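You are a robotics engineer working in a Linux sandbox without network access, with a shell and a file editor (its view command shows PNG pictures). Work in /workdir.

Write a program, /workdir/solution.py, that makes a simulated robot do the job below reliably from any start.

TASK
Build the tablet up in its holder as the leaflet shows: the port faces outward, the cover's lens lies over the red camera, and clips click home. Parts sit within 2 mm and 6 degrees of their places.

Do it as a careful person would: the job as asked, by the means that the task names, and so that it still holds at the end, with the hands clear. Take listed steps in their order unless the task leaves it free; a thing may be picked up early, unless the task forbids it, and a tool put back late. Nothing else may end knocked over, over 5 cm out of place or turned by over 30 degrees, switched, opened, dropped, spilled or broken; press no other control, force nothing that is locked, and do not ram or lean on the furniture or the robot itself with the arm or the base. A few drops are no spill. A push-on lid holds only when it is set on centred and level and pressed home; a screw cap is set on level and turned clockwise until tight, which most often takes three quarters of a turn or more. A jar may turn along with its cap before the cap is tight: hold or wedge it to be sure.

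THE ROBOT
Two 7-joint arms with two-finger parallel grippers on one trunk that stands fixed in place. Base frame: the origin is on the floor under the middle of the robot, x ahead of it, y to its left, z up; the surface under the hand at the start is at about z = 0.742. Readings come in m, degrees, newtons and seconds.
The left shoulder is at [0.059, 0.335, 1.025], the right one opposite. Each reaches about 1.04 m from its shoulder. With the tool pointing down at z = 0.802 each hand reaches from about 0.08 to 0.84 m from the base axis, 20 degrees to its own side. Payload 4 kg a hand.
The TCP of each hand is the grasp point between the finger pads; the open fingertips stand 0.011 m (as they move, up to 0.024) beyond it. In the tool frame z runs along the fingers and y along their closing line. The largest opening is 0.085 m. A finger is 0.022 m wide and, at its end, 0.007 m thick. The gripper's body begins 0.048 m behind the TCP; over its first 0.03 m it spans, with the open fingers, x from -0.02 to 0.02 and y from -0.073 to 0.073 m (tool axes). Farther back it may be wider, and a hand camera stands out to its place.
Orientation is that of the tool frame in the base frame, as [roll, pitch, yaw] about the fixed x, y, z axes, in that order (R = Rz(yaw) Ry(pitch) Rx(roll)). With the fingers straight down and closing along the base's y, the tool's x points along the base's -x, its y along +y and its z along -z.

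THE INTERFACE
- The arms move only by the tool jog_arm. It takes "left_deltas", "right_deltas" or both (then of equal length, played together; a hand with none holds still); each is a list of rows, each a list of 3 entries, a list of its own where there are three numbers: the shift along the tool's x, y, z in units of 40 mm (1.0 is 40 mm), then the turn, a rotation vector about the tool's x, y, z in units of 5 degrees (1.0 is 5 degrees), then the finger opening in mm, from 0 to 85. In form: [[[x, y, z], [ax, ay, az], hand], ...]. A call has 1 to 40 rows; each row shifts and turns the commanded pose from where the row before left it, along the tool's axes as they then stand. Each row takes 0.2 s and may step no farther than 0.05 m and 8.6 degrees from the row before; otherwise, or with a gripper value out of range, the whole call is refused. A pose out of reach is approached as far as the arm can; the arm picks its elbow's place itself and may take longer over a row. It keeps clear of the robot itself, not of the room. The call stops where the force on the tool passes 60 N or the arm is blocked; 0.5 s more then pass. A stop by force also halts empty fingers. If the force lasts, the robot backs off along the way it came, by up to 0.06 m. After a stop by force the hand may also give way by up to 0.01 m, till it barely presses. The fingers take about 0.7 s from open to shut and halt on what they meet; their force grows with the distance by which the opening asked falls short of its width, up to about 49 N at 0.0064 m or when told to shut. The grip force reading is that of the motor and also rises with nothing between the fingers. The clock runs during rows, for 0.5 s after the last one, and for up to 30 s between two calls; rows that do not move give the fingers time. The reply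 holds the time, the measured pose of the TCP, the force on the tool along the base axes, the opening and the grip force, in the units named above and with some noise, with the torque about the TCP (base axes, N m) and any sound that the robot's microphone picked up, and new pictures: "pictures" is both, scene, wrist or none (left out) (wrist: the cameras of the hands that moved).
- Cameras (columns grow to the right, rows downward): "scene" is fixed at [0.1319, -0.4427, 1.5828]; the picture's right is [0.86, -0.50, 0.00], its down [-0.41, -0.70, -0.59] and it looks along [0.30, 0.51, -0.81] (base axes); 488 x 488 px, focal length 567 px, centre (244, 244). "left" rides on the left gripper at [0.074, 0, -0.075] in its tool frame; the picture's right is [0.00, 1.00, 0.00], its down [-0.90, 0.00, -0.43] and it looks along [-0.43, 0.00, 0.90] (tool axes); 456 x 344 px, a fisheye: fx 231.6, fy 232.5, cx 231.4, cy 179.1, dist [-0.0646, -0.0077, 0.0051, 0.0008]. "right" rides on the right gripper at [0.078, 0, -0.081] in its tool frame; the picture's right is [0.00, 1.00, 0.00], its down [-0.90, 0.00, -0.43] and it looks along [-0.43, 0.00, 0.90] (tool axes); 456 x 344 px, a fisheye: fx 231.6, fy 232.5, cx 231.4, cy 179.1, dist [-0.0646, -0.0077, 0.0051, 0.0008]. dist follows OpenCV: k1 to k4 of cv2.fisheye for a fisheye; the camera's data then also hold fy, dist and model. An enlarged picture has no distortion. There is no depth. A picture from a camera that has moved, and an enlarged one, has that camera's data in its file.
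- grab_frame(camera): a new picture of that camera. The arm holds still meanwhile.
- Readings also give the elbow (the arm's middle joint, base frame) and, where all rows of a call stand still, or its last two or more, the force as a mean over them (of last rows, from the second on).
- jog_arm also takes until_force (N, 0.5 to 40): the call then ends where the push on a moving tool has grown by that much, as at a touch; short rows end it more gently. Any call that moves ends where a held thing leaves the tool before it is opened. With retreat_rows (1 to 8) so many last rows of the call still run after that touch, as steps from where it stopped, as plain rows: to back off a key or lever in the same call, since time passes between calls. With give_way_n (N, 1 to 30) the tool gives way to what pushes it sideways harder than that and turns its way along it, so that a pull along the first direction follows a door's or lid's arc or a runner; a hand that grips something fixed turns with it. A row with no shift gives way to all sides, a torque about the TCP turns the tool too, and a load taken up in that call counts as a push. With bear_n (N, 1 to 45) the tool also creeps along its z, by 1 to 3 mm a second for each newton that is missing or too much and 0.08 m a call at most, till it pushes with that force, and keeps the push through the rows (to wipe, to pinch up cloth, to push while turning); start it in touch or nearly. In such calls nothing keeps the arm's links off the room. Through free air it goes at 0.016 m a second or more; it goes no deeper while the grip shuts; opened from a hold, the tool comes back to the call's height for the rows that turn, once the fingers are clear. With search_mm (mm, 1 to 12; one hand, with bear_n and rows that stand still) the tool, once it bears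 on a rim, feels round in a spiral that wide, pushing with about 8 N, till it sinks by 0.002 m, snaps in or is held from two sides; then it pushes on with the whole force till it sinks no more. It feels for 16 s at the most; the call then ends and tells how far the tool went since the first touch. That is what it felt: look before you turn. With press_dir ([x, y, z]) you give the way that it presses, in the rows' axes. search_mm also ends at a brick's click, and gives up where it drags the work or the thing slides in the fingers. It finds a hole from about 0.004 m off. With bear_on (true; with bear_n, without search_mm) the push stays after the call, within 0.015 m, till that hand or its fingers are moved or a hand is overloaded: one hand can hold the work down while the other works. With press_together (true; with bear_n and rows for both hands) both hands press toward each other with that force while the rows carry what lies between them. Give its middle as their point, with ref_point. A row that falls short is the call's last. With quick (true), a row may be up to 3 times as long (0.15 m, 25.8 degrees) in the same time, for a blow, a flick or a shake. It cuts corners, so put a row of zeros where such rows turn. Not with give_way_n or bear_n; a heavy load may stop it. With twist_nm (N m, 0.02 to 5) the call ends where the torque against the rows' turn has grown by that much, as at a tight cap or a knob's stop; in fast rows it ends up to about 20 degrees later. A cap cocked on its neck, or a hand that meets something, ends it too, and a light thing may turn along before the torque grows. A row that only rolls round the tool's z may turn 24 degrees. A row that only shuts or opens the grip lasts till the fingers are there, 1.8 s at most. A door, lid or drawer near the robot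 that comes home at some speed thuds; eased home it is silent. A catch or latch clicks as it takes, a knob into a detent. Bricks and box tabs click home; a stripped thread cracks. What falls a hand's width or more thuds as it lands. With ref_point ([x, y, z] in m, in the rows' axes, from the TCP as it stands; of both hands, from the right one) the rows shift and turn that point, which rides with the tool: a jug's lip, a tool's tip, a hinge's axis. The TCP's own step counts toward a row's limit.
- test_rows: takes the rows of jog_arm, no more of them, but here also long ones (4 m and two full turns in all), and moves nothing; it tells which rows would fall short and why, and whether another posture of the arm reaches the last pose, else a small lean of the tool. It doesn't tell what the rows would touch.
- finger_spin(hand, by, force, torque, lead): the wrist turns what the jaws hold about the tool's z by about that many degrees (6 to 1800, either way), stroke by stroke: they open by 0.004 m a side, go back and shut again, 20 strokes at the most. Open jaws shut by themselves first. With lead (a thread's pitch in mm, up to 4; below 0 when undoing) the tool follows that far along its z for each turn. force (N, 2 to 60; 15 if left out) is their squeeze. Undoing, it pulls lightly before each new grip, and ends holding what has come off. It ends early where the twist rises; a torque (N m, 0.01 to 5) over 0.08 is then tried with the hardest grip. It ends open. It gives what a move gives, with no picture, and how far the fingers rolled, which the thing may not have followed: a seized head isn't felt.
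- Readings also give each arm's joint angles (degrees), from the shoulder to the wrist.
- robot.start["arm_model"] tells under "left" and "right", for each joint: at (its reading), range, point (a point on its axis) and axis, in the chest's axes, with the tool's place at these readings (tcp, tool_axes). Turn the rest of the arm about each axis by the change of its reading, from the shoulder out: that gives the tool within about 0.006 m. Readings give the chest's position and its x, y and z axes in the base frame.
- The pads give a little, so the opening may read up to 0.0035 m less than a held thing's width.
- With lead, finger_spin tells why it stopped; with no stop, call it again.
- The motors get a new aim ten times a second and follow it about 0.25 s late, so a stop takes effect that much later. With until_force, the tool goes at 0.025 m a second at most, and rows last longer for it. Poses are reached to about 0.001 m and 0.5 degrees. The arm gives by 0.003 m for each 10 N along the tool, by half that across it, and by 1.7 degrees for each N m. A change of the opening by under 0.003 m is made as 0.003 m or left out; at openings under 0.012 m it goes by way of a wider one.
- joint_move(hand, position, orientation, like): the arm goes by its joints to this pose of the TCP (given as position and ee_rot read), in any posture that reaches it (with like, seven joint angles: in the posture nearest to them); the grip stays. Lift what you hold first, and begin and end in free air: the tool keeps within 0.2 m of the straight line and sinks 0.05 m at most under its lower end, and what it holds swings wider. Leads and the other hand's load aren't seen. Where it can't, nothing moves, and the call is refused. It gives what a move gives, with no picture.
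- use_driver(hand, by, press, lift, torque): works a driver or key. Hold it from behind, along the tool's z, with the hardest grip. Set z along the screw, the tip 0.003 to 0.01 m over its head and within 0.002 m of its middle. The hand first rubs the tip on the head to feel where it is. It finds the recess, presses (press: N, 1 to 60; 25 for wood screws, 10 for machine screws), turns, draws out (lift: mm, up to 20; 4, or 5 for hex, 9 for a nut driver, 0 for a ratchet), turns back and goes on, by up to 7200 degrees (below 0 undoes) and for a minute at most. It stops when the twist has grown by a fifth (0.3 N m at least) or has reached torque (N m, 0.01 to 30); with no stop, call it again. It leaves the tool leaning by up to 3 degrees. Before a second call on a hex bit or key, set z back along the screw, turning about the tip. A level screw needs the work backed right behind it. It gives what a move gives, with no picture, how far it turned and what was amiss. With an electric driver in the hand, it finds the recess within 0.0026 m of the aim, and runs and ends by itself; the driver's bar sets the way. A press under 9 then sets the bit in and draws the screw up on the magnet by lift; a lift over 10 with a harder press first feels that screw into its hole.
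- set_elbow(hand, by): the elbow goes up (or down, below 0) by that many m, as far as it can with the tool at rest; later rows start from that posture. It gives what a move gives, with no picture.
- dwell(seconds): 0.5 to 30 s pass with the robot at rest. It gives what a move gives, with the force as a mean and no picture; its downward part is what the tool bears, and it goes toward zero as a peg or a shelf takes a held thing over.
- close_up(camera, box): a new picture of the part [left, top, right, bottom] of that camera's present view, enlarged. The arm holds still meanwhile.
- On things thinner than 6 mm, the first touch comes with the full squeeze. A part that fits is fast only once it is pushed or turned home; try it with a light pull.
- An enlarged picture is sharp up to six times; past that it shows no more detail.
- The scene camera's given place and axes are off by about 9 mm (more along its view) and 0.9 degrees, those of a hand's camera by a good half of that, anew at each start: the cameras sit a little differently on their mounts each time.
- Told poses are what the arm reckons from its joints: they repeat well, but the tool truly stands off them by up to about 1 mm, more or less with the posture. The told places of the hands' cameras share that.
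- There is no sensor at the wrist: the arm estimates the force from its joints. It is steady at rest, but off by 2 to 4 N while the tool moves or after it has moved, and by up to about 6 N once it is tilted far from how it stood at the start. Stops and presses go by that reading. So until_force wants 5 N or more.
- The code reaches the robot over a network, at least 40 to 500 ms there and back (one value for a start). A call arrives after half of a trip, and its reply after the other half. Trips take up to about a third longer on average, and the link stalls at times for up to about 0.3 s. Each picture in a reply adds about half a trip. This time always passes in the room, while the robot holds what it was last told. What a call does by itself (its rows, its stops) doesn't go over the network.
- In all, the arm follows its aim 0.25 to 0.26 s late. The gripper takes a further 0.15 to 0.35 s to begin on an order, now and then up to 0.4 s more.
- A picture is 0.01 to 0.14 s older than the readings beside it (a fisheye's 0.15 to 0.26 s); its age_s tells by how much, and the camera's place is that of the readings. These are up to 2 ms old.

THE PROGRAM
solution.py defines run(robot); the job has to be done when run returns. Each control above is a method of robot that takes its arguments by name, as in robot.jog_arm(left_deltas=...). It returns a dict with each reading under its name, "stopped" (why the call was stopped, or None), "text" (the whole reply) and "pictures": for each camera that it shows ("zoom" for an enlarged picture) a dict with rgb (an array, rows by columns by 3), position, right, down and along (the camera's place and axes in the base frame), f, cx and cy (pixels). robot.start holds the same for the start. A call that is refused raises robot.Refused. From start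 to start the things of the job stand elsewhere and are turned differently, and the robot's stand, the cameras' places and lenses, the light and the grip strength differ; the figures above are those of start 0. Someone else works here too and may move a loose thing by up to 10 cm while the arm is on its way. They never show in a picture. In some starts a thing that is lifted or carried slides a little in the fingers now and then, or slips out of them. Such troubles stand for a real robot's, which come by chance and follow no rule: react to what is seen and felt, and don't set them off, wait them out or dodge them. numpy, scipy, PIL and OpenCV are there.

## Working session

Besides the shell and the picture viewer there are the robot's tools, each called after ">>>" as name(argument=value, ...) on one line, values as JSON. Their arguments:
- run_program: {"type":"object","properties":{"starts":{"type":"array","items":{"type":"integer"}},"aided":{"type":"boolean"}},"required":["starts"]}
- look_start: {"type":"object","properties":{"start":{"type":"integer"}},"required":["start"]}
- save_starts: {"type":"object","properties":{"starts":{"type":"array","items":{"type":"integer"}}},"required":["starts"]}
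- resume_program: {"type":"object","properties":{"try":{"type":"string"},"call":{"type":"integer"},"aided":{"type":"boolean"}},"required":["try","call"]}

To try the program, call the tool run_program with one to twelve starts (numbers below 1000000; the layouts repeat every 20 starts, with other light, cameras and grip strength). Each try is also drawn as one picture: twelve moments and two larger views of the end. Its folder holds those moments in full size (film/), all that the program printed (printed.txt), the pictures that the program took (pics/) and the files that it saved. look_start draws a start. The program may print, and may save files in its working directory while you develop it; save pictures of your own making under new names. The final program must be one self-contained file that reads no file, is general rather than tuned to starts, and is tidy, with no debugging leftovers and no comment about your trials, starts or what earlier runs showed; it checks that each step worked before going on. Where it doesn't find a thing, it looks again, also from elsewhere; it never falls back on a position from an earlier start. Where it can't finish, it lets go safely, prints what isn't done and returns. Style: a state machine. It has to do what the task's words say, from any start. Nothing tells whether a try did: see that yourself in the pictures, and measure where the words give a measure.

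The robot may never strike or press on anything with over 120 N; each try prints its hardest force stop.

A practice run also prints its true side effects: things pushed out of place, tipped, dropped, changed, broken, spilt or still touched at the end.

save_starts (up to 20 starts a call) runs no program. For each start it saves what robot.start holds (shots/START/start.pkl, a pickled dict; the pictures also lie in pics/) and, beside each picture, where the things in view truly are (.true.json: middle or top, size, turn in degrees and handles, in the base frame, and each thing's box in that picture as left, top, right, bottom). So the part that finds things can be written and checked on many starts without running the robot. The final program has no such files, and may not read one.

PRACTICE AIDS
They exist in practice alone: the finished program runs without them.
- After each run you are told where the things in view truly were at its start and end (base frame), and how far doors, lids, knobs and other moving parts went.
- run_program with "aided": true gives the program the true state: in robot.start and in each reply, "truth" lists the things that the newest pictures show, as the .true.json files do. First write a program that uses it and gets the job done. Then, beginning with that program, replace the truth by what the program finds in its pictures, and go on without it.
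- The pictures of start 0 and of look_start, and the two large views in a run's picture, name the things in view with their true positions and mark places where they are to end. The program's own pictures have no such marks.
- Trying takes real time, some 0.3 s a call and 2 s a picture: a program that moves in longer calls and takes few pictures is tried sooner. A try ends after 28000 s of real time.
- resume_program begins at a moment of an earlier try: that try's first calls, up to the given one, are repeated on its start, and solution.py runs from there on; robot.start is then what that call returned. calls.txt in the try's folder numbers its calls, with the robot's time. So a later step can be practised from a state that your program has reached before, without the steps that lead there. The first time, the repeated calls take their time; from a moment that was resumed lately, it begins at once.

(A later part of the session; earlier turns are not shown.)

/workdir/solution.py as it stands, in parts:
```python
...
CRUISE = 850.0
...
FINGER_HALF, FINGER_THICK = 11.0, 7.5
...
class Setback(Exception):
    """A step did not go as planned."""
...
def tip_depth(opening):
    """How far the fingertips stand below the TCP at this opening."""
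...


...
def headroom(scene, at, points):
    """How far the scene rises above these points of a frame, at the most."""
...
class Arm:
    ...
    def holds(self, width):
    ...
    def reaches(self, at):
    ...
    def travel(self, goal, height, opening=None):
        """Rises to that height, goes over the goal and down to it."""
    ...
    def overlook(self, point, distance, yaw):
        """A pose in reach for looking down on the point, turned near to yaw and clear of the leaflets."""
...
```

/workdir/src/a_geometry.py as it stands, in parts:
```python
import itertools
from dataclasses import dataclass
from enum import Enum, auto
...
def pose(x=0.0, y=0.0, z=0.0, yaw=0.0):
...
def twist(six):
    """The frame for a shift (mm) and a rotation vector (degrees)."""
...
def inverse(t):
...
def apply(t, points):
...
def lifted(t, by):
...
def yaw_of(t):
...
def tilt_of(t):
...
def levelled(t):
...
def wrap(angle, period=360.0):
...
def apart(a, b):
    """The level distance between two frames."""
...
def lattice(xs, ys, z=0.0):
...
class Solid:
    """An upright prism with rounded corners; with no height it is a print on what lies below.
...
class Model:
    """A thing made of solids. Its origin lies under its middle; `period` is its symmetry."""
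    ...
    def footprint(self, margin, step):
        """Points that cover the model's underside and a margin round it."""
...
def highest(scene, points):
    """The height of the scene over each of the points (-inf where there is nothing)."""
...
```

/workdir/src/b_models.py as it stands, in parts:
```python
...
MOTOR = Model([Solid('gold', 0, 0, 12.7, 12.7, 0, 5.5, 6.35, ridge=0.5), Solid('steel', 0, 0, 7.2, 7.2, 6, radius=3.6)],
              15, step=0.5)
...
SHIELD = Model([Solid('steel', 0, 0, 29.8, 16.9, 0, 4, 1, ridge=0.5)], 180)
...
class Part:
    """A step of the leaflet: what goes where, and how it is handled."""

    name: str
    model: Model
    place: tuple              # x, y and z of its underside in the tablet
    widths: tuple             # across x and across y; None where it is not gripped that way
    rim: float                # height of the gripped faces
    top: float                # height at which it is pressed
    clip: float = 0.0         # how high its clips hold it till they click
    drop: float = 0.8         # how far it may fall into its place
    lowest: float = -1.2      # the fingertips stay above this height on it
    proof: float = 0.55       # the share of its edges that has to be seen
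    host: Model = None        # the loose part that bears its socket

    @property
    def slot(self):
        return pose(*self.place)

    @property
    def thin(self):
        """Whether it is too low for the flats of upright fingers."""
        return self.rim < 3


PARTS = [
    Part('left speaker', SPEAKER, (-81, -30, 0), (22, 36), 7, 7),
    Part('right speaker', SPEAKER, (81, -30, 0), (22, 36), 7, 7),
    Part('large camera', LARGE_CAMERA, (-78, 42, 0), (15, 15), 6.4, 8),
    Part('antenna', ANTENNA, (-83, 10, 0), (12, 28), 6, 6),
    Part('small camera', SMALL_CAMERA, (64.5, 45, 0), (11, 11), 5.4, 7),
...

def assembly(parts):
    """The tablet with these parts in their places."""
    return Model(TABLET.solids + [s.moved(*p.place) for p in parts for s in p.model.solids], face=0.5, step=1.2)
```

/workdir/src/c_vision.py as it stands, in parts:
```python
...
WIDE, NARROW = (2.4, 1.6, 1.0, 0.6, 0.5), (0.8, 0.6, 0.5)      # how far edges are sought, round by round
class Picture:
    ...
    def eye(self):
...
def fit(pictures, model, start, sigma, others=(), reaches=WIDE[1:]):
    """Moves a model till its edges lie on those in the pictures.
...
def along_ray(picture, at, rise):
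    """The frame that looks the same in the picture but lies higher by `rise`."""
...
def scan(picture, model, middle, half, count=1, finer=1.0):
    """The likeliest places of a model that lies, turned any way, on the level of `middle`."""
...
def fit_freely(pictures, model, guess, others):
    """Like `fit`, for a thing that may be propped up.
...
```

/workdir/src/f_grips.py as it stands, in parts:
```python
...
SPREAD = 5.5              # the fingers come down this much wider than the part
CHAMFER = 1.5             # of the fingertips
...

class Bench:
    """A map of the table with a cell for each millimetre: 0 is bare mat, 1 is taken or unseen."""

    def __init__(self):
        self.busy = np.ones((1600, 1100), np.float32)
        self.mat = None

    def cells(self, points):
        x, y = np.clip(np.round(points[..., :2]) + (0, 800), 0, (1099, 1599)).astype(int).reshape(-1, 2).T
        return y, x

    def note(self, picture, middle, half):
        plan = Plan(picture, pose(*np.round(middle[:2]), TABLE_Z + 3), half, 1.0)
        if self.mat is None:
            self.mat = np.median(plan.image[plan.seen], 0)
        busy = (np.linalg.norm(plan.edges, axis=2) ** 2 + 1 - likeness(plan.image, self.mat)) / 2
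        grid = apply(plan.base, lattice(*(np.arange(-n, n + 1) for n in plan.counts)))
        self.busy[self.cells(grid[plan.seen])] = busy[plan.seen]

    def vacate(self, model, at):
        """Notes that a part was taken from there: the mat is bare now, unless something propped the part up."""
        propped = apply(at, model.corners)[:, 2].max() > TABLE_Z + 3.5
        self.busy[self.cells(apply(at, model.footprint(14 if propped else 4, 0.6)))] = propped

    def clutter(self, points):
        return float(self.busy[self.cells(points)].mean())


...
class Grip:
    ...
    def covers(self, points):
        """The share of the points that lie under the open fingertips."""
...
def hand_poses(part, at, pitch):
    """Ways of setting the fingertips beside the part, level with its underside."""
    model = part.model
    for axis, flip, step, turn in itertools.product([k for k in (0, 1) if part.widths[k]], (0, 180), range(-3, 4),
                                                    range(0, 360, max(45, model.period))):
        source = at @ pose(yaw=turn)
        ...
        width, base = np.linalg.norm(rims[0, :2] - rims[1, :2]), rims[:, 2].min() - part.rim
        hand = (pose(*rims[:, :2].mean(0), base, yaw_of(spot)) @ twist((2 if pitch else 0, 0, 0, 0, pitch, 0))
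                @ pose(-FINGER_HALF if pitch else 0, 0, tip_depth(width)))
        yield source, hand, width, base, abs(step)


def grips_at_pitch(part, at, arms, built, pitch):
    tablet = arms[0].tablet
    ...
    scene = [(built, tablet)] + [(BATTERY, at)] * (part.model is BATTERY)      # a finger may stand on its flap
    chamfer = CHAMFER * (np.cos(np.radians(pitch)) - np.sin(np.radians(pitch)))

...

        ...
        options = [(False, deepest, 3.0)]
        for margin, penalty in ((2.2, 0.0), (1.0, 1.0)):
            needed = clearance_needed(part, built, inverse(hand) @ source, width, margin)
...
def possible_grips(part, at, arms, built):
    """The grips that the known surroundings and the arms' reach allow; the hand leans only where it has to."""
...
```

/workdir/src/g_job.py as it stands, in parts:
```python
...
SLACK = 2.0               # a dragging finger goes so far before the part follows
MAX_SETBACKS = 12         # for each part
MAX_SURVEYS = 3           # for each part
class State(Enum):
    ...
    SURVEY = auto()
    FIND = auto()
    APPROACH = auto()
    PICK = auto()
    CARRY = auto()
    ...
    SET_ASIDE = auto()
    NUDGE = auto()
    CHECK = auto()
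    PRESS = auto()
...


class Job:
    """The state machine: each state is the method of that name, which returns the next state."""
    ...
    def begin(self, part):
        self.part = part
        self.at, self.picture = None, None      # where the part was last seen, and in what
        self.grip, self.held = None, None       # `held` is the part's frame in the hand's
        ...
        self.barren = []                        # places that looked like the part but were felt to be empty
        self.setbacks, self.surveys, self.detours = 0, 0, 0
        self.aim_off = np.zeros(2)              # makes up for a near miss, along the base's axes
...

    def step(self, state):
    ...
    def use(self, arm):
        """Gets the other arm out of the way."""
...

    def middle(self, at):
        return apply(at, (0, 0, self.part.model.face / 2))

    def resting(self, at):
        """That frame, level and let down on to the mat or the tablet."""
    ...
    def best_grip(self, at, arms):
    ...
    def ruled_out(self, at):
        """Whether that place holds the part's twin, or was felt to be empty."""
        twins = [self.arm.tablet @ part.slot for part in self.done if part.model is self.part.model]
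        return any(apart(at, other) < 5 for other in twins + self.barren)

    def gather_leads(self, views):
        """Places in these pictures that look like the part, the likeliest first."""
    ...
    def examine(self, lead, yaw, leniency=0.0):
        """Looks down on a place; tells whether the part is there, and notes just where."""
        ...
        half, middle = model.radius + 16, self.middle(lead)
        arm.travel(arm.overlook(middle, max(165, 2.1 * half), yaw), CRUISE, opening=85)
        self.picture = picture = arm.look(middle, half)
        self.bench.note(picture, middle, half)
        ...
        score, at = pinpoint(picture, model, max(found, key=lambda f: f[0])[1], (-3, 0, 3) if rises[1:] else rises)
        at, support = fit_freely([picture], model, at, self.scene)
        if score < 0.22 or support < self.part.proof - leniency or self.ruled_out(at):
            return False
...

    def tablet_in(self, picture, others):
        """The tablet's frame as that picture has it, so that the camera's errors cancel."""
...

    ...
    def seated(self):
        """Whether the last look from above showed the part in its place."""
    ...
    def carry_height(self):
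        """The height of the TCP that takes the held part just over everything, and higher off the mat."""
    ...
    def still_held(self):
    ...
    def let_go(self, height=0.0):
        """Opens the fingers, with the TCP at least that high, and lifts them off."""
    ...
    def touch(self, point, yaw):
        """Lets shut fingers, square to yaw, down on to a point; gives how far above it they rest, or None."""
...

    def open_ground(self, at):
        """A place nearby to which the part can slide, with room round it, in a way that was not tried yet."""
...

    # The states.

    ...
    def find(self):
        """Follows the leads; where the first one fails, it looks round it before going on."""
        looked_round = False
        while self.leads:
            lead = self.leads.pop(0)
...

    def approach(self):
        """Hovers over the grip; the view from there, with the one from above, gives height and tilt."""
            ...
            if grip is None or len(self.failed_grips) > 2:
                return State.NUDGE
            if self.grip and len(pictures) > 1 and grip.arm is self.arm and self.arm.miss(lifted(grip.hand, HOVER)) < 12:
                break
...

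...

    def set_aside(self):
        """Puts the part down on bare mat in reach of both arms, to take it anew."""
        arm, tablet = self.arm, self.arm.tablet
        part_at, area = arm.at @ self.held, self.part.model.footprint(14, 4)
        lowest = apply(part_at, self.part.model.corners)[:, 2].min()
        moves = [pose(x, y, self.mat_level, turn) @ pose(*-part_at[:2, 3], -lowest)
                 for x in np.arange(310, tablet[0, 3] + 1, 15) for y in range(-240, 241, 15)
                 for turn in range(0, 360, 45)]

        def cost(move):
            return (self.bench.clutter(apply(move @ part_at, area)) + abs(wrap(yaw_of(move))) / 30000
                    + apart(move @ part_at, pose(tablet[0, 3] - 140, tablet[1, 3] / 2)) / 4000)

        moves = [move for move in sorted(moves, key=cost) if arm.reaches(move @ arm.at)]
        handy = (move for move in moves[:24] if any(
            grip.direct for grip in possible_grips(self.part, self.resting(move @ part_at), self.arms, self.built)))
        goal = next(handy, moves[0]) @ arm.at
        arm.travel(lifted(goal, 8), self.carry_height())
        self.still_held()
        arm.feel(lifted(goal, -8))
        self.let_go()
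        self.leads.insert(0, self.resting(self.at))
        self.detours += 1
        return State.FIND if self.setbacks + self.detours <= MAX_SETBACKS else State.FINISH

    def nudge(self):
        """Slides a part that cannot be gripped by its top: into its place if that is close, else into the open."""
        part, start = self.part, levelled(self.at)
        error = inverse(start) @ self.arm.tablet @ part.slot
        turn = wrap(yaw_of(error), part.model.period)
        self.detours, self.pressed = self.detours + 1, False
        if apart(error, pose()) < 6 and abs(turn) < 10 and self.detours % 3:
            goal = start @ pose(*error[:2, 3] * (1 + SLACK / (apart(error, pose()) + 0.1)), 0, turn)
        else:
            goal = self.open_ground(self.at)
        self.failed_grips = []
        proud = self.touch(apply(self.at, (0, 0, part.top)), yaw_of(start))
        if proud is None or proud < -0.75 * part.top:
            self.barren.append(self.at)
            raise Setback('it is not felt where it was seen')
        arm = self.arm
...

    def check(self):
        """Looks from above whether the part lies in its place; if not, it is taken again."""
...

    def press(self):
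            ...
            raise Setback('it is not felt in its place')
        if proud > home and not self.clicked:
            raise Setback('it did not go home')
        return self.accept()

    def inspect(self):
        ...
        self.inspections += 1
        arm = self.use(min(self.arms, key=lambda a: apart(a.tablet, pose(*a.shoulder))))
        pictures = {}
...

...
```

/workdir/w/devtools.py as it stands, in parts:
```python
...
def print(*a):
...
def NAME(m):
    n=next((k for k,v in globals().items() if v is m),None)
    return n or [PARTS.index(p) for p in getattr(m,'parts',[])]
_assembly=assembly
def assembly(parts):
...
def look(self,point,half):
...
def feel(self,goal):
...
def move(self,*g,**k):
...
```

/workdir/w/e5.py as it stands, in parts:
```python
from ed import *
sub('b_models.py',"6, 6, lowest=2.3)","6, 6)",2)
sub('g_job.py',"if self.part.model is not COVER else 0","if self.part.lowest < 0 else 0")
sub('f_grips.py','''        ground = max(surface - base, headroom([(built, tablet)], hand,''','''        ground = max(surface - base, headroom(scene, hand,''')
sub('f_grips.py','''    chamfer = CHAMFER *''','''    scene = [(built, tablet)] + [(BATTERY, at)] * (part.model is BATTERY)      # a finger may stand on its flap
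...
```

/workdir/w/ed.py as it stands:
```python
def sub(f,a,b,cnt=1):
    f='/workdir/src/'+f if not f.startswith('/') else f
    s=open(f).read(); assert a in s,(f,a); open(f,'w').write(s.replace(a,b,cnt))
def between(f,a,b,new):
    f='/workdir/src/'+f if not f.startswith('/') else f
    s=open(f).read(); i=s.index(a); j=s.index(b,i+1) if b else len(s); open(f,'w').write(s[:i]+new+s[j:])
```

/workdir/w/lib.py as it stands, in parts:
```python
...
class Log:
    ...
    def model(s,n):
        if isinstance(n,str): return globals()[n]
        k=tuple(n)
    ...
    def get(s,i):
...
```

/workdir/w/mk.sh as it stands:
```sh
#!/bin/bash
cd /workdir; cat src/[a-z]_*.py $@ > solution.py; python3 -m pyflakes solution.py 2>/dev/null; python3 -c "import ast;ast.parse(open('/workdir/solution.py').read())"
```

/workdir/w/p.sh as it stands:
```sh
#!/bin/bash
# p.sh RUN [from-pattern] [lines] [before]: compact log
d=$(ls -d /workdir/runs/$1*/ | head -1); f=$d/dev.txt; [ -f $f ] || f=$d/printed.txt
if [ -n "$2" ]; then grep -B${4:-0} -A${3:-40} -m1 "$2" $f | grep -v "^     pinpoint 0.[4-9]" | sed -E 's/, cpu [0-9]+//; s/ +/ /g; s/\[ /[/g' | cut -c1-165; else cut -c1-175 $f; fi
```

```bash
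cd /workdir/w; cat > e40.py <<'E'
from ed import *
sub('a_geometry.py','from dataclasses import dataclass','from dataclasses import dataclass, replace')
sub('b_models.py','''    host: Model = None        # the loose part that bears its socket
''','''    host: Model = None        # the loose part that bears its socket
    rolls: int = 0            # of a stand-in: the quarter turns that bring the part back on to its feet
''')
sub('b_models.py','''def assembly(parts):''','''def stand_ins(part):
    """The plain blocks that a small part looks like when it has tumbled on to its back or its side."""
    if part.model.radius > 30:
        return []
    body, (narrow, long) = part.model.solids[0], sorted(part.widths)
    width, length = part.widths
    back = Model([Solid(body.colour, 0, 0, width, length, 0, part.top - 0.5, body.radius, ridge=0.5)],
                 min(180, part.model.period), step=0.6)
    side = Model([Solid(body.colour, 0, 0, part.rim, long, 0, narrow - 0.5, 0.5, ridge=0.5)], 180, step=0.6)
    return [replace(part, model=back, rim=part.top, rolls=2),
            replace(part, model=side, widths=(None, long), rim=narrow, top=narrow, rolls=1)]


def assembly(parts):''')
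open('/workdir/src/c_vision.py','a').write('''

def fit_leaning(picture, model, guess, others, ground):
    """Like `fit`, for a small thing that leans steeply on the others."""
    found, face, underside = [], pose(z=model.face), model.footprint(0, 2)
    for lean, way in itertools.product((22, 42), range(0, 360, 45)):
        start = guess @ face @ twist((0, 0, 0, *apply(pose(yaw=way), (lean, 0, 0)))) @ inverse(face)
        for _ in range(2):
            points = apply(start, underside)
            rise = (np.maximum(highest(others, points), ground) - points[:, 2]).max()
            start = along_ray(picture, start @ face, rise) @ inverse(face)
        found.append(fit([picture], model, start, (3, 3, 2, 8, 8, 10), others, reaches=WIDE))
    return max(found, key=lambda f: f[1])
''')
sub('f_grips.py','''        for margin, penalty in ((2.2, 0.0), (1.0, 1.0)):''','''        for margin, penalty in ((2.2, 0.0), (1.0, 1.0)) if upright else ():''')
sub('f_grips.py','''    chamfer = CHAMFER *''','''    upright = tilt_of(at) < 18 and not part.rolls
    chamfer = CHAMFER *''')
sub('f_grips.py','''        hand = (pose(*rims[:, :2].mean(0), base, yaw_of(spot)) @ twist((2 if pitch else 0, 0, 0, 0, pitch, 0))
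                @ pose(-FINGER_HALF if pitch else 0, 0, tip_depth(width)))
        yield source, hand, width, base, abs(step)''','''        spot = pose(*rims[:, :2].mean(0), base, yaw_of(spot))
        hand = on_corners(spot @ pose(2), pitch, width) if pitch else lifted(spot, tip_depth(width))
        yield source, hand, width, base, abs(step)''')
sub('f_grips.py','''class Bench:''','''def pitched(at, pitch):
    return at @ twist((0, 0, 0, 0, pitch, 0))


def on_corners(spot, pitch, width):
    """The hand that leans away from its camera with the lower corners of its fingertips at that spot."""
    return pitched(spot, pitch) @ pose(-FINGER_HALF, 0, tip_depth(width))


class Bench:''')
g='g_job.py'
sub(g,'''MAX_SETBACKS = 12 ''','''SWINGS = [(60, -30), (25, -25)]      # the hand's pitches that roll a part from its back to its side, and on
CREDIT = {0: 2.0, 1: 0.75, 2: 1.0}   # by the rolls that a lie needs: plain blocks match more easily
MAX_SETBACKS = 12 ''')
sub(g,'''    FIND = auto()
''','''    FIND = auto()
    RUMMAGE = auto()
''')
sub(g,'''    NUDGE = auto()
''','''    ROLL = auto()
    NUDGE = auto()
    SHOVE = auto()
''')
sub(g,'''        self.part = part
        self.at, self.picture''','''        self.part = part                        # or a stand-in for it
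        self.lies = [part, *stand_ins(part)]
        self.at, self.picture''')
sub(g,'''self.setbacks, self.surveys, self.detours = 0, 0, 0''','''self.setbacks, self.surveys, self.detours, self.refusals = 0, 0, 0, 0''')
sub(g,'''if part.model is self.part.model]
        return any(apart''','''if part.model is self.lies[0].model]
        return any(apart''')
between(g,'''        at, support = fit_freely([picture], model, at, self.scene)
        if score < 0.22''','''    def tablet_in(''','''        rivals = (CREDIT[lie.rolls] * scan(picture, lie.model, at[:3, 3], model.radius + 4, finer=1.5)[0][0]
                  for lie in self.lies if lie is not self.part)
        if score < 0.22 or self.ruled_out(at) or CREDIT[self.part.rolls] * score < max(rivals, default=0):
            return False
        seen, support = fit_freely([picture], model, at, self.scene)
        needed = self.part.proof - leniency
        if support < needed and model.radius < 30:
            (seen, support), needed = fit_leaning(picture, model, at, self.scene, self.mat_level), 0.8
        if support >= needed:
            self.at = seen
        return support >= needed

    def follow(self, lead):
        """Examines a lead with the arm that would take the part from there."""
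        grip = self.best_grip(lead, self.arms)
        arm = self.use(grip.arm if grip else self.arm_nearest(lead))
        yaw = yaw_of(grip.hand) if grip else 45 * arm.sign
        return arm.overlook(self.middle(lead), 300, yaw) is not None and self.examine(lead, yaw, 0.04 * self.surveys)

''')
sub(g,'''    def middle(self, at):''','''    def arm_nearest(self, at):
        return min(self.arms, key=lambda arm: apart(at, pose(*arm.shoulder)))

    def middle(self, at):''')
sub(g,'''self.use(min(self.arms, key=lambda a: apart(a.tablet, pose(*a.shoulder))))''','''self.use(self.arm_nearest(self.arm.tablet))''',2)
between(g,'''    def open_ground(''','''    # The states.''','''    def crowding(self, points, level):
        """How much there is at these points that rises over that level."""
        return np.mean(highest(self.scene, points) > level + 0.5) + self.bench.clutter(points)

    def open_ground(self, step, hindrance=lambda way: 0):
        """A direction in which the part can slide into the open and that was not tried yet, and where it ends."""
        model, at = self.part.model, self.at
        underside, around = apply(at, model.footprint(-0.5, 2)), model.footprint(13, 2)
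        places = []
        for angle in range(0, 360, step):
            way = apply(pose(yaw=yaw_of(at) + angle), (1, 0, 0))
            cost = hindrance(way) + sum(max(0.0, way @ earlier) ** 2 for earlier in self.slides)
            for distance in range(4, 33, 4):
                shift = pose(*(distance * way))
                if headroom(self.scene, shift, underside) > max(1.0, headroom(self.scene, np.eye(4), underside)):
                    break
                place = self.resting(shift @ at)
                crowded = self.crowding(apply(place, around), place[2, 3])
                snagged = sum(grip.covers(apply(shift, underside)) for grip in self.failed_grips)
                places.append((cost + crowded + snagged + 0.002 * distance, way, shift @ levelled(at)))
        if not places:
            raise Setback('it is hemmed in')
        _, way, goal = min(places, key=lambda place: place[0])
        self.slides.append(way)
        return way, goal

    def seek_at(self, at):
        """Ends a detour that has left the part there."""
        self.at, self.failed_grips, self.pressed = at, [], False
        self.leads.insert(0, self.resting(at))
        self.detours += 1
        return State.FIND if self.setbacks + self.detours <= MAX_SETBACKS else State.FINISH

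''')
between(g,'''        looked_round = False
        while self.leads:''','''    def approach(''','''        self.part, looked_round = self.lies[0], False
        while self.leads:
            lead = self.leads.pop(0)
            if self.follow(lead):
                if self.part.model is SHIELD and self.refusals > 1:      # it looks the same upside down
                    self.part, self.refusals = self.lies[1], 0
                    return State.APPROACH
                return State.PRESS if not self.pressed and self.seated() else State.APPROACH
            view = self.arm.overlook(lead[:3, 3], 300, yaw_of(self.arm.at))
            if view is not None and not looked_round:
                looked_round, half = True, 110 + self.part.model.radius
                self.arm.travel(view, CRUISE)
                self.leads[:0] = self.gather_leads([(self.arm.look(lead[:3, 3], half), lead[:3, 3], half)])[:2]
        return State.RUMMAGE if self.surveys else State.SURVEY

    def rummage(self):
        """Looks whether the part has tumbled on to its back or its side."""
        last_seen = [] if self.at is None else [self.resting(self.at)]
        for self.part in self.lies[1:]:
            leads = self.gather_leads(self.views)
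            near = [lead for lead in leads if last_seen and apart(lead, last_seen[0]) < 90]
            if any(map(self.follow, near[:2] + last_seen + leads[:2])):
                return State.APPROACH
        self.part = self.lies[0]
        return State.SURVEY

''')
sub(g,'''                return State.NUDGE
''','''                return State.NUDGE if highest(self.scene, self.at[None, :3, 3])[0] > self.mat_level else State.SHOVE
''')
between(g,'''    def set_aside(self):''','''    def check(self):''','''    def set_aside(self):
        """Puts the part down on bare mat, where it can be taken anew or be rolled over."""
        arm, part, tablet = self.arm, self.part, self.arm.tablet
        part_at, area = arm.at @ self.held, part.model.footprint(28 if part.rolls else 14, 4)
        lowest = apply(part_at, part.model.corners)[:, 2].min()
        turns = [90 * arm.sign - yaw_of(arm.at)] if part.rolls else range(0, 360, 45)
        moves = [pose(x, y, self.mat_level, turn) @ pose(*-part_at[:2, 3], -lowest)
                 for x in np.arange(310, tablet[0, 3] + 1, 15) for y in range(-240, 241, 15) for turn in turns]

        def cost(move):
            return (self.bench.clutter(apply(move @ part_at, area)) + abs(wrap(yaw_of(move))) / 30000
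                    + apart(move @ part_at, pose(tablet[0, 3] - 140, tablet[1, 3] / 2)) / 4000)

        def handy(move):
            if part.rolls:
                return all(arm.reaches(pitched(levelled(move @ arm.at), pitch)) for pitch in SWINGS[0])
            return any(g.direct for g in possible_grips(part, self.resting(move @ part_at), self.arms, self.built))

        moves = [move for move in sorted(moves, key=cost) if arm.reaches(move @ arm.at)]
        goal = next(filter(handy, moves[:24]), moves[0]) @ arm.at
        arm.travel(lifted(goal, 8), self.carry_height())
        self.still_held()
        arm.feel(lifted(goal, -8))
        self.let_go()
        return State.ROLL if part.rolls else self.seek_at(self.at)

    def roll(self):
        """Brings a tumbled part back on to its feet: the hand takes it leaning one way and swings to the other."""
        arm, width, height = self.arm, self.grip.width, self.part.top
        spot = pose(*self.at[:2, 3], self.mat_level, yaw_of(arm.at))
        across = np.ptp(apply(inverse(spot) @ self.at, self.part.model.corners)[:, 0])
        across = width if self.lies[0].model is MOTOR and self.part.rolls > 1 else across
        for start, end in SWINGS[-self.part.rolls:]:
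            hand = on_corners(spot @ pose(9 - across / 2), start, width)
            arm.travel(lifted(hand, height + 12), 0, opening=width + SPREAD)
            if arm.move(lifted(hand, 4), step=5, until_force=8) or arm.feel(lifted(hand, -6)) is None:
                raise Setback('the mat was not felt beside it')
            arm.move(lifted(arm.aim, arm.at[2, 3] - arm.aim[2, 3] + 0.8))
            arm.move(opening=width - 5, rest=5)
            if not arm.holds(width):
                raise Setback('the fingers did not close on it')
            centre = lifted(spot, height / 2)
            down = lifted(pitched(centre, end - start) @ inverse(centre) @ arm.aim, (across - height) / 2)
            arm.move(lifted(arm.aim, 25), lifted(down, 25), lifted(down, 12), step=8)
            arm.feel(lifted(down, -15))
            arm.move(lifted(arm.aim, arm.at[2, 3] - arm.aim[2, 3]), opening=width + SPREAD, rest=4)
            arm.rise(arm.at[2, 3] + across + 12, 10)
            across, height = height, across
        return self.seek_at(spot)

    def nudge(self):
        """Slides a part that cannot be gripped over the tablet by its top: into its place, or into the open."""
        part, start = self.part, levelled(self.at)
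        error = inverse(start) @ self.arm.tablet @ part.slot
        turn = wrap(yaw_of(error), part.model.period)
        if apart(error, pose()) < 6 and abs(turn) < 10 and self.detours % 3 < 2 and not part.rolls:
            goal = start @ pose(*error[:2, 3] * (1 + SLACK / (apart(error, pose()) + 0.1)), 0, turn)
        else:
            _, goal = self.open_ground(30)
        proud = self.touch(apply(self.at, (0, 0, part.top)), yaw_of(start))
        if proud is None or proud < -0.75 * part.top:
            self.barren.append(self.at)
            self.failed_grips = []
            raise Setback('it is not felt where it was seen')
        arm = self.arm
        arm.move(goal @ inverse(start) @ arm.aim, step=1.5, rest=3, bear_n=8)
        arm.rise(arm.at[2, 3] + 30, 10)
        self.bench.vacate(part.model, start)
        return self.seek_at(goal)

    def shove(self):
        """Pushes a part that cannot be gripped over the mat, from a side where the shut fingers find room."""
        start, fingerprint = levelled(self.at), lattice(*[np.linspace(-12, 12, 13)] * 2).reshape(-1, 3)
        corners = apply(self.at, self.part.model.corners)

        def stands(way):
            behind = ((start[:3, 3] - corners) @ way).max() + FINGER_HALF + 2
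            spots = [pose(*start[:2, 3], self.mat_level, np.degrees(np.arctan2(way[1], way[0]))) @ pose(-behind, aside)
                     for aside in (0, -7, 7)]
            return [(3 * self.crowding(apply(spot, fingerprint), self.mat_level), spot) for spot in spots]

        way, goal = self.open_ground(90, lambda way: min(cost for cost, _ in stands(way)))
        _, spot = min(stands(way), key=lambda stand: stand[0])
        proud, arm = self.touch(spot[:3, 3], yaw_of(spot)), self.arm
        if proud is not None and proud > corners[:, 2].min() + self.part.rim - self.mat_level - 1.5:
            raise Setback('the fingers found no room beside it')
        low = lifted(arm.aim, arm.at[2, 3] - arm.aim[2, 3] + 0.8)
        arm.move(low)
        arm.move(pose(*(way * (apart(goal, start) + 4))) @ low, step=4, until_force=8)
        arm.move(pose(*(-3 * way)) @ arm.aim)
        arm.rise(arm.at[2, 3] + 30, 10)
        self.bench.vacate(self.part.model, start)
        return self.seek_at(goal)

''')
sub(g,'''        if proud > home and not self.clicked:
            raise''','''        if proud > home and not self.clicked:
            self.refusals += 1
            raise''')
E
python3 e40.py; cd ..; w/mk.sh; wc -l solution.py; grep -n "NAME(" w/devtools.py | head
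```

```text
1727 solution.py
24:def NAME(m):
36:    SHOTS.append(dict(tag=tag,pics=[pic_id(p) for p in pics],at=at,start=start,model=NAME(model),others=[(NAME(m),a) for m,a in others]))
66:            i=shot(JOB[0].state_name+' '+JOB[0].part.name,pictures,model,at,others,start); n=NAME(model)
```

```bash
cd /workdir/w; cat > e41.py <<'E'
from ed import *
g='g_job.py'
sub(g,'''        across = width if self.lies[0].model is MOTOR and self.part.rolls > 1 else across
''','')
sub(g,'''            centre = lifted(spot, height / 2)
            down = lifted(pitched(centre, end - start) @ inverse(centre) @ arm.aim, (across - height) / 2)
            arm.move(lifted(arm.aim, 25), lifted(down, 25), lifted(down, 12), step=8)
            arm.feel(lifted(down, -15))
''','''            edge = spot @ pose(-across / 2)
            down = pose(*(spot[:3, 0] * (across + height) / 2)) @ pitched(edge, end - start) @ inverse(edge) @ arm.aim
            arm.move(lifted(arm.aim, 20), lifted(down, 20), lifted(down, 8), step=8)
            arm.feel(lifted(down, -6))
''')
sub('/workdir/w/devtools.py','''_assembly=assembly''','''_stand_ins=stand_ins
def stand_ins(part):
    out=_stand_ins(part)
    for s in out: s.model.label='%s/%d'%(NAME(part.model),s.rolls)
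    return out
_assembly=assembly''')
sub('/workdir/w/devtools.py','''    return n or [PARTS''','''    return n or getattr(m,'label',None) or [PARTS''')
sub('/workdir/w/lib.py','''        if isinstance(n,str): return globals()[n]''','''        if isinstance(n,str) and '/' in n: return next(s.model for p in PARTS if p.model is globals()[n[:-2]] for s in stand_ins(p) if s.rolls==int(n[-1]))
        if isinstance(n,str): return globals()[n]''')
E
python3 e41.py; cat > rolltest.py <<'E'

TRUE_NAMES={v:k for k,v in {'tablet speaker':'SPEAKER','antenna block':'ANTENNA','vibration motor':'MOTOR','charging port board':'PORT','large camera':'LARGE_CAMERA','small camera':'SMALL_CAMERA','tablet main board':'BOARD','tablet battery':'BATTERY','battery bridge':'BRIDGE','shield can':'SHIELD','card reader':'READER','modem module':'MODEM','tablet back cover':'COVER','tablet pen':'PEN'}.items()}
def told(self,tag):
    arm=self.arm; arm.travel(arm.overlook(self.at[:3,3],175,yaw_of(arm.at)),CRUISE,opening=85); i=arm.look(self.at[:3,3],40).id
    t=arm.robot.last.get('truth'); T=t['things'] if isinstance(t,dict) else t
    T=sorted([t for t in T if t['name']==TRUE_NAMES[NAME(self.lies[0].model)]],key=lambda t:np.linalg.norm(np.array(t['centre'][:2])*1e3-self.at[:2,3]))[:1]
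    m='%s %s pic %d: %s'%(self.part.name,tag,i,[((np.array(t['centre'])*1e3-self.at[:3,3]).round().tolist(),t['tilt']) for t in T]); builtins.print(m); print(m)
def choose(self):
    for k in KS:
      try:
        self.begin(PARTS[k]); self.leads=self.gather_leads(self.views)[:3]
        if self.step(State.FIND) is not State.APPROACH or self.step(State.APPROACH) is not State.PICK: continue
        self.grip.direct=False; self.step(State.PICK); self.part=self.lies[1]
        self.step(State.SET_ASIDE); self.step(State.ROLL); told(self,'flipped')
        self.surveys=1; self.views=[]; s=State.FIND
        for _ in range(14):
            s=self.step(s)
            if s is State.SURVEY: builtins.print('  lost'); break
            if s is State.FIND: told(self,'again')
            if s is State.APPROACH and not self.part.rolls: builtins.print('  taken as upright'); break
      except Setback as r:
        print(r); builtins.print(self.part.name,self.state_name,r)
        if self.held is not None: self.let_go()
        self.arm.rise(CRUISE)
      self.views=VIEWS[0]
    return State.FINISH
Job.choose=choose
VIEWS=[]; _su=Job.set_up
def set_up(self):
    r=_su(self); VIEWS.append(self.views); return r
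Job.set_up=set_up
KS=(2,3,0,4,5,6,8,10,13)
E
cd ..; w/mk.sh w/devtools.py w/rolltest.py
```

```text
(no output)
```

>>> run_program(starts=[4,9], aided=true)

```text
start 4: the program ran to its end; ended at 1392 s after 657 calls; force stops 0; side effects: none; picture: runs/036_start4/film.png
truly, at the start (base frame, m): tablet speaker middle [0.412, 0.198, 0.745], turned -68.0 degrees; tablet speaker middle [0.342, 0.217, 0.745], turned 142.0 degrees; antenna block middle [0.263, 0.348, 0.743], turned -152.0 degrees; vibration motor middle [0.364, 0.032, 0.745], turned -162.0 degrees; charging port board middle [0.462, -0.054, 0.745], turned -94.0 degrees; large camera middle [0.373, -0.001, 0.746], turned -4.0 degrees; small camera middle [0.305, 0.086, 0.745], turned -113.0 degrees; tablet main board middle [0.393, -0.095, 0.744], turned -90.0 degrees; tablet battery middle [0.324, -0.081, 0.745], turned -1.0 degrees; tablet battery middle [0.54, -0.061, 0.745], turned 95.0 degrees; battery bridge middle [0.265, -0.002, 0.742], turned -109.0 degrees; battery bridge middle [0.423, 0.098, 0.744], turned 140.0 degrees; shield can middle [0.356, 0.149, 0.744], turned -161.0 degrees; card reader middle [0.611, 0.176, 0.744], turned 73.0 degrees; modem module middle [0.284, -0.184, 0.744], turned -151.0 degrees; tablet back cover middle [0.512, 0.303, 0.753], turned 0.0 degrees
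truly, at the end (base frame, m): tablet speaker middle [0.412, 0.198, 0.745], turned -68.0 degrees; tablet speaker middle [0.386, 0.028, 0.745], turned -179.0 degrees; antenna block middle [0.324, 0.029, 0.745], turned -180.0 degrees; vibration motor middle [0.461, -0.064, 0.745], turned -125.0 degrees; charging port board middle [0.356, 0.072, 0.745], turned 89.0 degrees; large camera middle [0.356, 0.092, 0.746], turned -97.0 degrees; small camera middle [0.342, 0.218, 0.745], turned -89.0 degrees; tablet main board middle [0.393, -0.095, 0.744], turned -90.0 degrees; tablet battery middle [0.324, -0.081, 0.745], turned -1.0 degrees; tablet battery middle [0.54, -0.061, 0.745], turned 95.0 degrees; battery bridge middle [0.343, 0.188, 0.749], turned 5.0 degrees; battery bridge middle [0.423, 0.098, 0.744], turned 140.0 degrees; shield can middle [0.356, 0.149, 0.744], turned 91.0 degrees; card reader middle [0.611, 0.176, 0.744], turned 73.0 degrees; modem module middle [0.34, 0.193, 0.744], turned 3.0 degrees; tablet back cover middle [0.512, 0.303, 0.753], turned 0.0 degrees
large camera flipped pic 25: [([-1.0, -1.0, 4.0], 180)]
large camera FIND the left arm does not reach that far
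antenna flipped pic 33: [([-0.0, -1.0, 3.0], 180)]
antenna again pic 42: [([-1.0, -1.0, 3.0], 0)]
  taken as upright
left speaker flipped pic 46: [([1.0, -1.0, 3.0], 180)]
  taken as upright
small camera flipped pic 54: []
small camera again pic 63: [([-0.0, -1.0, 3.0], 0)]
  taken as upright
port board ROLL the fingers did not close on it
vibration motor flipped pic 69: [([0.0, -1.0, 3.0], 180)]
vibration motor again pic 78: [([0.0, -3.0, 3.0], 0)]
  taken as upright
modem flipped pic 82: [([-0.0, 1.0, 2.0], 180)]
modem ROLL the fingers did not close on it
shield can flipped pic 93: [([1.0, -1.0, 2.0], 180)]
  taken as upright
left bridge flipped pic 97: [([2.0, -22.0, 7.0], 180)]
  taken as upright
Not done: left speaker, right speaker, large camera, antenna, small camera, port board, vibration motor, main board, modem, card reader, shield can, left battery, right battery, left bridge, right bridge, cover, pen

start 9: the program ran to its end; ended at 1122 s after 532 calls; force stops 0; side effects: none; picture: runs/036_start9/film.png
truly, at the start (base frame, m): tablet speaker middle [0.337, 0.198, 0.745], turned 158.0 degrees; tablet speaker middle [0.389, 0.033, 0.745], turned -178.0 degrees; antenna block middle [0.363, 0.278, 0.745], turned 36.0 degrees; vibration motor middle [0.379, -0.02, 0.745], turned -30.0 degrees; charging port board middle [0.306, 0.092, 0.745], turned 82.0 degrees; large camera middle [0.292, -0.227, 0.746], turned 120.0 degrees; small camera middle [0.42, -0.038, 0.745], turned 180.0 degrees; tablet main board middle [0.353, -0.105, 0.744], turned -83.0 degrees; tablet battery middle [0.362, -0.218, 0.745], turned 109.0 degrees; tablet battery middle [0.513, -0.147, 0.745], turned 108.0 degrees; battery bridge middle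 [0.286, -0.096, 0.744], turned 25.0 degrees; battery bridge middle [0.266, 0.176, 0.743], turned 123.0 degrees; shield can middle [0.613, -0.114, 0.744], turned -156.0 degrees; card reader middle [0.322, 0.004, 0.744], turned -15.0 degrees; modem module middle [0.614, 0.055, 0.744], turned 137.0 degrees; tablet back cover middle [0.512, 0.253, 0.753], turned 0.0 degrees
truly, at the end (base frame, m): tablet speaker middle [0.387, 0.14, 0.745], turned 180.0 degrees; tablet speaker middle [0.389, 0.033, 0.745], turned -178.0 degrees; antenna block middle [0.381, 0.081, 0.745], turned 71.0 degrees; vibration motor middle [0.402, -0.031, 0.745], turned -91.0 degrees; charging port board middle [0.326, 0.085, 0.745], turned 14.0 degrees; large camera middle [0.404, 0.081, 0.746], turned -107.0 degrees; small camera middle [0.324, 0.047, 0.745], turned 0.0 degrees; tablet main board middle [0.353, -0.105, 0.744], turned -83.0 degrees; tablet battery middle [0.362, -0.218, 0.745], turned 109.0 degrees; tablet battery middle [0.513, -0.147, 0.745], turned 108.0 degrees; battery bridge middle [0.415, -0.104, 0.744], turned 90.0 degrees; battery bridge middle [0.266, 0.176, 0.743], turned 123.0 degrees; shield can middle [0.356, 0.21, 0.744], turned 90.0 degrees; card reader middle [0.322, 0.004, 0.744], turned -15.0 degrees; modem module middle [0.325, 0.119, 0.744], turned 90.0 degrees; tablet back cover middle [0.512, 0.253, 0.753], turned 0.0 degrees
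large camera flipped pic 25: [([0.0, 0.0, 4.0], 180)]
large camera SET_ASIDE it slipped out of the fingers
antenna ROLL the mat was not felt beside it
left speaker flipped pic 37: [([0.0, 36.0, 3.0], 0)]
  taken as upright
small camera flipped pic 41: [([0.0, -0.0, 3.0], 180)]
small camera again pic 50: [([-1.0, 1.0, 3.0], 0)]
  taken as upright
port board ROLL the fingers did not close on it
vibration motor ROLL the fingers did not close on it
modem flipped pic 59: [([-2.0, 21.0, 2.0], 180)]
modem again pic 68: [([0.0, -0.0, 2.0], 0)]
  taken as upright
shield can flipped pic 72: [([1.0, 0.0, 2.0], 180)]
  taken as upright
left bridge flipped pic 76: [([0.0, 1.0, 2.0], 180)]
  taken as upright
Not done: left speaker, right speaker, large camera, antenna, small camera, port board, vibration motor, main board, modem, card reader, shield can, left battery, right battery, left bridge, right bridge, cover, pen
```

```bash
cd /workdir; w/p.sh 036_start4 "^ROLL port" 14; w/p.sh 036_start4 "^large camera flipped" 22; echo; grep -A14 "^ROLL modem" runs/036_start4/dev.txt | tail -15 | cut -c1-150; echo ----; w/p.sh 036_start9 "^ROLL antenna" 10;  w/p.sh 036_start9 "^ROLL left sp" 12; w/p.sh 036_start9 "^ROLL port" 10; w/p.sh 036_start9 "^ROLL vib" 10
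```

```text
ROLL port board [call 370, 809 s]
 feel 763.5 tips 740.1 rel [0.29 0.07 6.03] [0.3, -0.5, 6.2]
 fingers 18.0 -> 24.0, 22 N [-0.5, -1.1, 0.5]
 feel 774.7 tips 750.9 rel [-0.14 -1.48 14.53] [1.4, -2.1, 4.2]
 fingers 28.5 -> 28.0, 0 N [0.8, -0.9, 0.4]
 feel 768.2 tips 744.7 rel [0.11 -0.57 5.92] [-0.8, -1.2, 4.1]
 fingers 18.0 -> 18.0, 0 N [-0.6, -1.2, 0.4]
the fingers did not close on it
 leads [(364.0, 31.0, 742.0, 0), (612.0, 178.0, 742.0, 0), (419.0, 96.0, 742.0, 0), (374.0, -1.0, 742.0, 0), (731.0, 84.0, 742.0, 0)]
FIND vibration motor [call 388, 842 s]
 #32 fit_freely MOTOR q=0.91 [358.28 34.64 742.01] yaw 26.5 tilt 0.2 d [0.2 0.08 -0.01 0.1 -0.2 16.14]
APPROACH vibration motor [call 390, 850 s]
 #33 fit_freely MOTOR q=0.76 [358.13 34.37 742.21] yaw 29.2 tilt 0.3 d [-0.25 -0.17 0.2 0.09 -0.04 2.69]
PICK vibration motor [call 392, 857 s]
large camera flipped pic 25: [([-1.0, -1.0, 4.0], 180)]
FIND large camera [call 101, 245 s]
 pinpoint 0.14
 leads [(356.0, 90.0, 742.0, 0), (267.0, 1.0, 742.0, 75)]
 pinpoint 0.15
 pinpoint 0.08
 pinpoint 0.03
the left arm does not reach that far
 leads [(263.0, 348.0, 742.0, 26), (356.0, 149.0, 742.0, 113), (410.0, 198.0, 742.0, 113), (340.0, 216.0, 742.0, 139), (266.0, -3.0, 742.0, 61)]
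FIND antenna [call 115, 278 s]
 #17 fit_freely ANTENNA q=0.64 [262.91 348.29 741.98] yaw 28.5 tilt 0.1 d [0.28 -0.06 -0.04 0.05 -0.13 -0.56]
APPROACH antenna [call 117, 290 s]
 #18 fit_freely ANTENNA q=0.75 [263.06 348.31 739.48] yaw 28.5 tilt 0.6 d [0.12 -0.06 -2.5 -0.06 -0.44 0.07]
PICK antenna [call 119, 294 s]
 grip left hand [259.85 346.57 767.41] yaw 29 rel [3.65 0. 27.93 -19.6 0. 178.93] w 28.0 room 2.6 bite 2.3 False cost 0.10 expo 0
 feel 767.0 tips 744.0 rel [0.85 0.03 8.64] [-1.5, -0.8, 6.3]
 fingers 23.0 -> 28.0, 18 N [-0.8, -0.8, 0.0]
SET_ASIDE antenna [call 126, 306 s]
 feel 769.4 tips 745.9 rel [-0.02 -0.45 7.25] [0.0, -0.3, 1.6]
 fingers 31.5 -> 31.2, 0 N [0.3, 0.1, -0.9]
ROLL antenna [call 131, 316 s]
 feel 763.2 tips 740.2 rel [0.45 0.16 5.89] [1.1, -0.2, 6.1]

ROLL modem [call 551, 1186 s, cpu 176]
     feel 763.5 tips 739.7 rel [-0.38 -0.27  5.93] [0.1, -1.1, 7.9]
     fingers 13.0 -> 18.0, 18 N [-0.8, -1.9, 2.2]
     feel 774.1 tips 750.1 rel [-0.25 -0.17 13.76] [1.1, -0.2, 3.7]
     fingers 23.5 -> 23.2, 0 N [0.9, -0.5, 0.8]
     feel 768.4 tips 744.6 rel [0.7  0.06 5.94] [0.0, -0.4, 5.4]
     fingers 13.0 -> 13.2, 0 N [-1.2, -0.3, 1.5]
the fingers did not close on it
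     leads [(356.0, 149.0, 742.0, 16), (411.0, 198.0, 742.0, 25), (340.0, 216.0, 742.0, 49), (458.0, -248.0, 742.0, 0), (458.0, -343.0, 742.0, 0)]
FIND shield can [call 569, 1218 s, cpu 182]
     pinpoint 0.84
     #58 fit_freely SHIELD q=0.75 [356.55 149.05 741.99] yaw 18.8 tilt 0.2 d [ 0.5  -0.17 -0.03  0.15 -0.03 -0.21]
APPROACH shield can [call 571, 1229 s, cpu 184]
     #59 fit_freely SHIELD q=0.79 [356.52 149.07 741.71] yaw 19.0 tilt 0.2 d [-0.03  0.02 -0.28  0.03  0.07  0.25]
PICK shield can [call 573, 1233 s, cpu 185]
----
ROLL antenna [call 141, 308 s]
the mat was not felt beside it
 leads [(337.0, 197.0, 742.0, 157), (389.0, 33.0, 742.0, 0), (611.0, -277.0, 742.0, 89), (286.0, -284.0, 742.0, 0), (234.0, 261.0, 742.0, 89)]
FIND left speaker [call 144, 314 s]
 #21 fit_freely SPEAKER q=0.84 [337.16 196.95 742.52] yaw 158.5 tilt 0.0 d [0.16 0.18 0.06 0.04 -0.01 -0.63]
APPROACH left speaker [call 146, 330 s]
 #22 fit_freely SPEAKER q=0.86 [337.06 196.96 742.71] yaw 158.5 tilt 0.3 d [0.1 0.03 0.19 0.13 -0.18 0.02]
PICK left speaker [call 148, 335 s]
 grip left hand [337.06 196.96 769.31] yaw 69 rel [0. 0. 26.6 0. 0. 90. ] w 22.0 room 2.7 bite 2.8 False cost -1.15 expo 0
 feel 765.8 tips 742.2 rel [0.24 0.14 5.52] [1.0, -0.3, 2.4]
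ROLL left speaker [call 160, 355 s]
 feel 763.6 tips 740.1 rel [0.63 -0.13 5.67] [1.9, -1.2, 5.6]
 fingers 17.0 -> 22.4, 28 N [2.3, -1.6, 0.5]
 feel 775.9 tips 752.0 rel [0.55 0.18 15.25] [0.2, 0.8, 5.9]
 fingers 27.5 -> 28.1, 0 N [1.2, -0.2, 0.6]
 feel 768.2 tips 744.7 rel [0.53 0.1 5.44] [0.5, -0.7, 3.6]
 fingers 17.0 -> 22.0, 29 N [1.2, -1.0, 0.2]
 feel 769.9 tips 746.0 rel [0.33 0.67 9.39] [1.2, 0.3, 2.2]
 fingers 27.5 -> 28.1, 0 N [1.7, 0.3, -0.5]
left speaker flipped pic 37: [([0.0, 36.0, 3.0], 0)]
FIND left speaker [call 184, 397 s]
 pinpoint 0.36
 #23 fit_freely SPEAKER q=0.93 [386.98 138.55 742.48] yaw -0.5 tilt 0.0 d [-0.16 0.05 0.03 0.04 -0.02 -0.51]
ROLL port board [call 297, 639 s]
 feel 763.8 tips 740.0 rel [0.24 0.42 5.79] [2.9, -0.1, 5.5]
 fingers 12.5 -> 17.9, 29 N [1.0, -1.0, 1.5]
 feel 768.4 tips 744.3 rel [0.23 -0.64 7.61] [0.2, 0.4, 2.0]
 fingers 23.0 -> 23.2, 0 N [0.5, 0.1, 0.3]
 feel 768.6 tips 744.7 rel [0.52 0.31 5.69] [0.2, -0.5, 4.7]
 fingers 12.5 -> 12.2, 0 N [0.6, -0.5, 1.4]
the fingers did not close on it
 leads [(378.0, -21.0, 742.0, 0), (322.0, 3.0, 742.0, 0), (269.0, 178.0, 742.0, 0), (288.0, -101.0, 742.0, 0), (710.0, 206.0, 742.0, 0)]
FIND vibration motor [call 315, 673 s]
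ROLL vibration motor [call 332, 720 s]
 feel 764.1 tips 740.0 rel [0.09 0.08 6.05] [1.2, -1.2, 3.5]
 fingers 7.6 -> 7.2, 0 N [1.1, -2.5, 0.6]
the fingers did not close on it
 leads [(614.0, 54.0, 742.0, 136), (420.0, -39.0, 742.0, 95), (337.0, 199.0, 742.0, 68), (294.0, -226.0, 742.0, 27), (288.0, -102.0, 742.0, 27)]
FIND modem [call 339, 732 s]
 #34 fit_freely MODEM q=0.88 [613.19 54.37 742.41] yaw 137.3 tilt 0.2 d [-0.18 0.05 -0.04 0.12 0.19 -0.88]
APPROACH modem [call 344, 754 s]
 #35 fit_freely MODEM q=0.87 [613.34 54.52 742.57] yaw 136.7 tilt 0.3 d [-0.01 -0.22 0.16 0.02 0.09 -0.54]
PICK modem [call 346, 759 s]
```

```bash
cd /workdir/w; cat > e42.py <<'E'
from ed import *
g='g_job.py'
between(g,'''        for start, end in SWINGS[-self''','''            across, height = height, across''','''        inset = 7.5 if self.lies[0].model is MOTOR else 9      # the pads have to reach the middle of a disc
        for start, end in SWINGS[-self.part.rolls:]:
            edge = spot @ pose(-across / 2)
            hand = on_corners(edge @ pose(inset, 0, 0.6), start, width)
            down = pose(*(spot[:3, 0] * (across + height) / 2)) @ pitched(edge, end - start) @ inverse(edge) @ hand
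            arm.travel(lifted(hand, height + 12), 0, opening=width + SPREAD)
            arm.move(hand, step=4, rest=1)
            arm.move(opening=width - 5, rest=5)
            if not arm.holds(width):
                raise Setback('the fingers did not close on it')
            arm.move(lifted(hand, 20), lifted(down, 20), lifted(down, FINGER_HALF - inset), step=5, rest=2)
            arm.move(opening=width + SPREAD, rest=4)
            arm.rise(arm.at[2, 3] + across + 12, 10)
''')
sub(g,'''        arm.travel(arm.overlook(middle, max(165, 2.1 * half), yaw), CRUISE, opening=85)
''','''        view = arm.overlook(middle, max(165, 2.1 * half), yaw)
        if view is None:
            return False
        arm.travel(view, CRUISE, opening=85)
''')
sub(g,'''        yaw = yaw_of(grip.hand) if grip else 45 * arm.sign
        return arm.overlook(self.middle(lead), 300, yaw) is not None and self.examine(lead, yaw, 0.04 * self.surveys)
''','''        return self.examine(lead, yaw_of(grip.hand) if grip else 45 * arm.sign, leniency=0.04 * self.surveys)
''')
sub('/workdir/w/rolltest.py','KS=(2,3,0,4,5,6,8,10,13)','''KS=(5,6,8,3,0,13,9)
_ro=Job.ruled_out
Job.ruled_out=lambda self,at: _ro(self,at) or (self.surveys==1 and apart(at,self.at)>40)''')
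E
python3 e42.py; cd ..; w/mk.sh w/devtools.py w/rolltest.py
```

```text
(no output)
```

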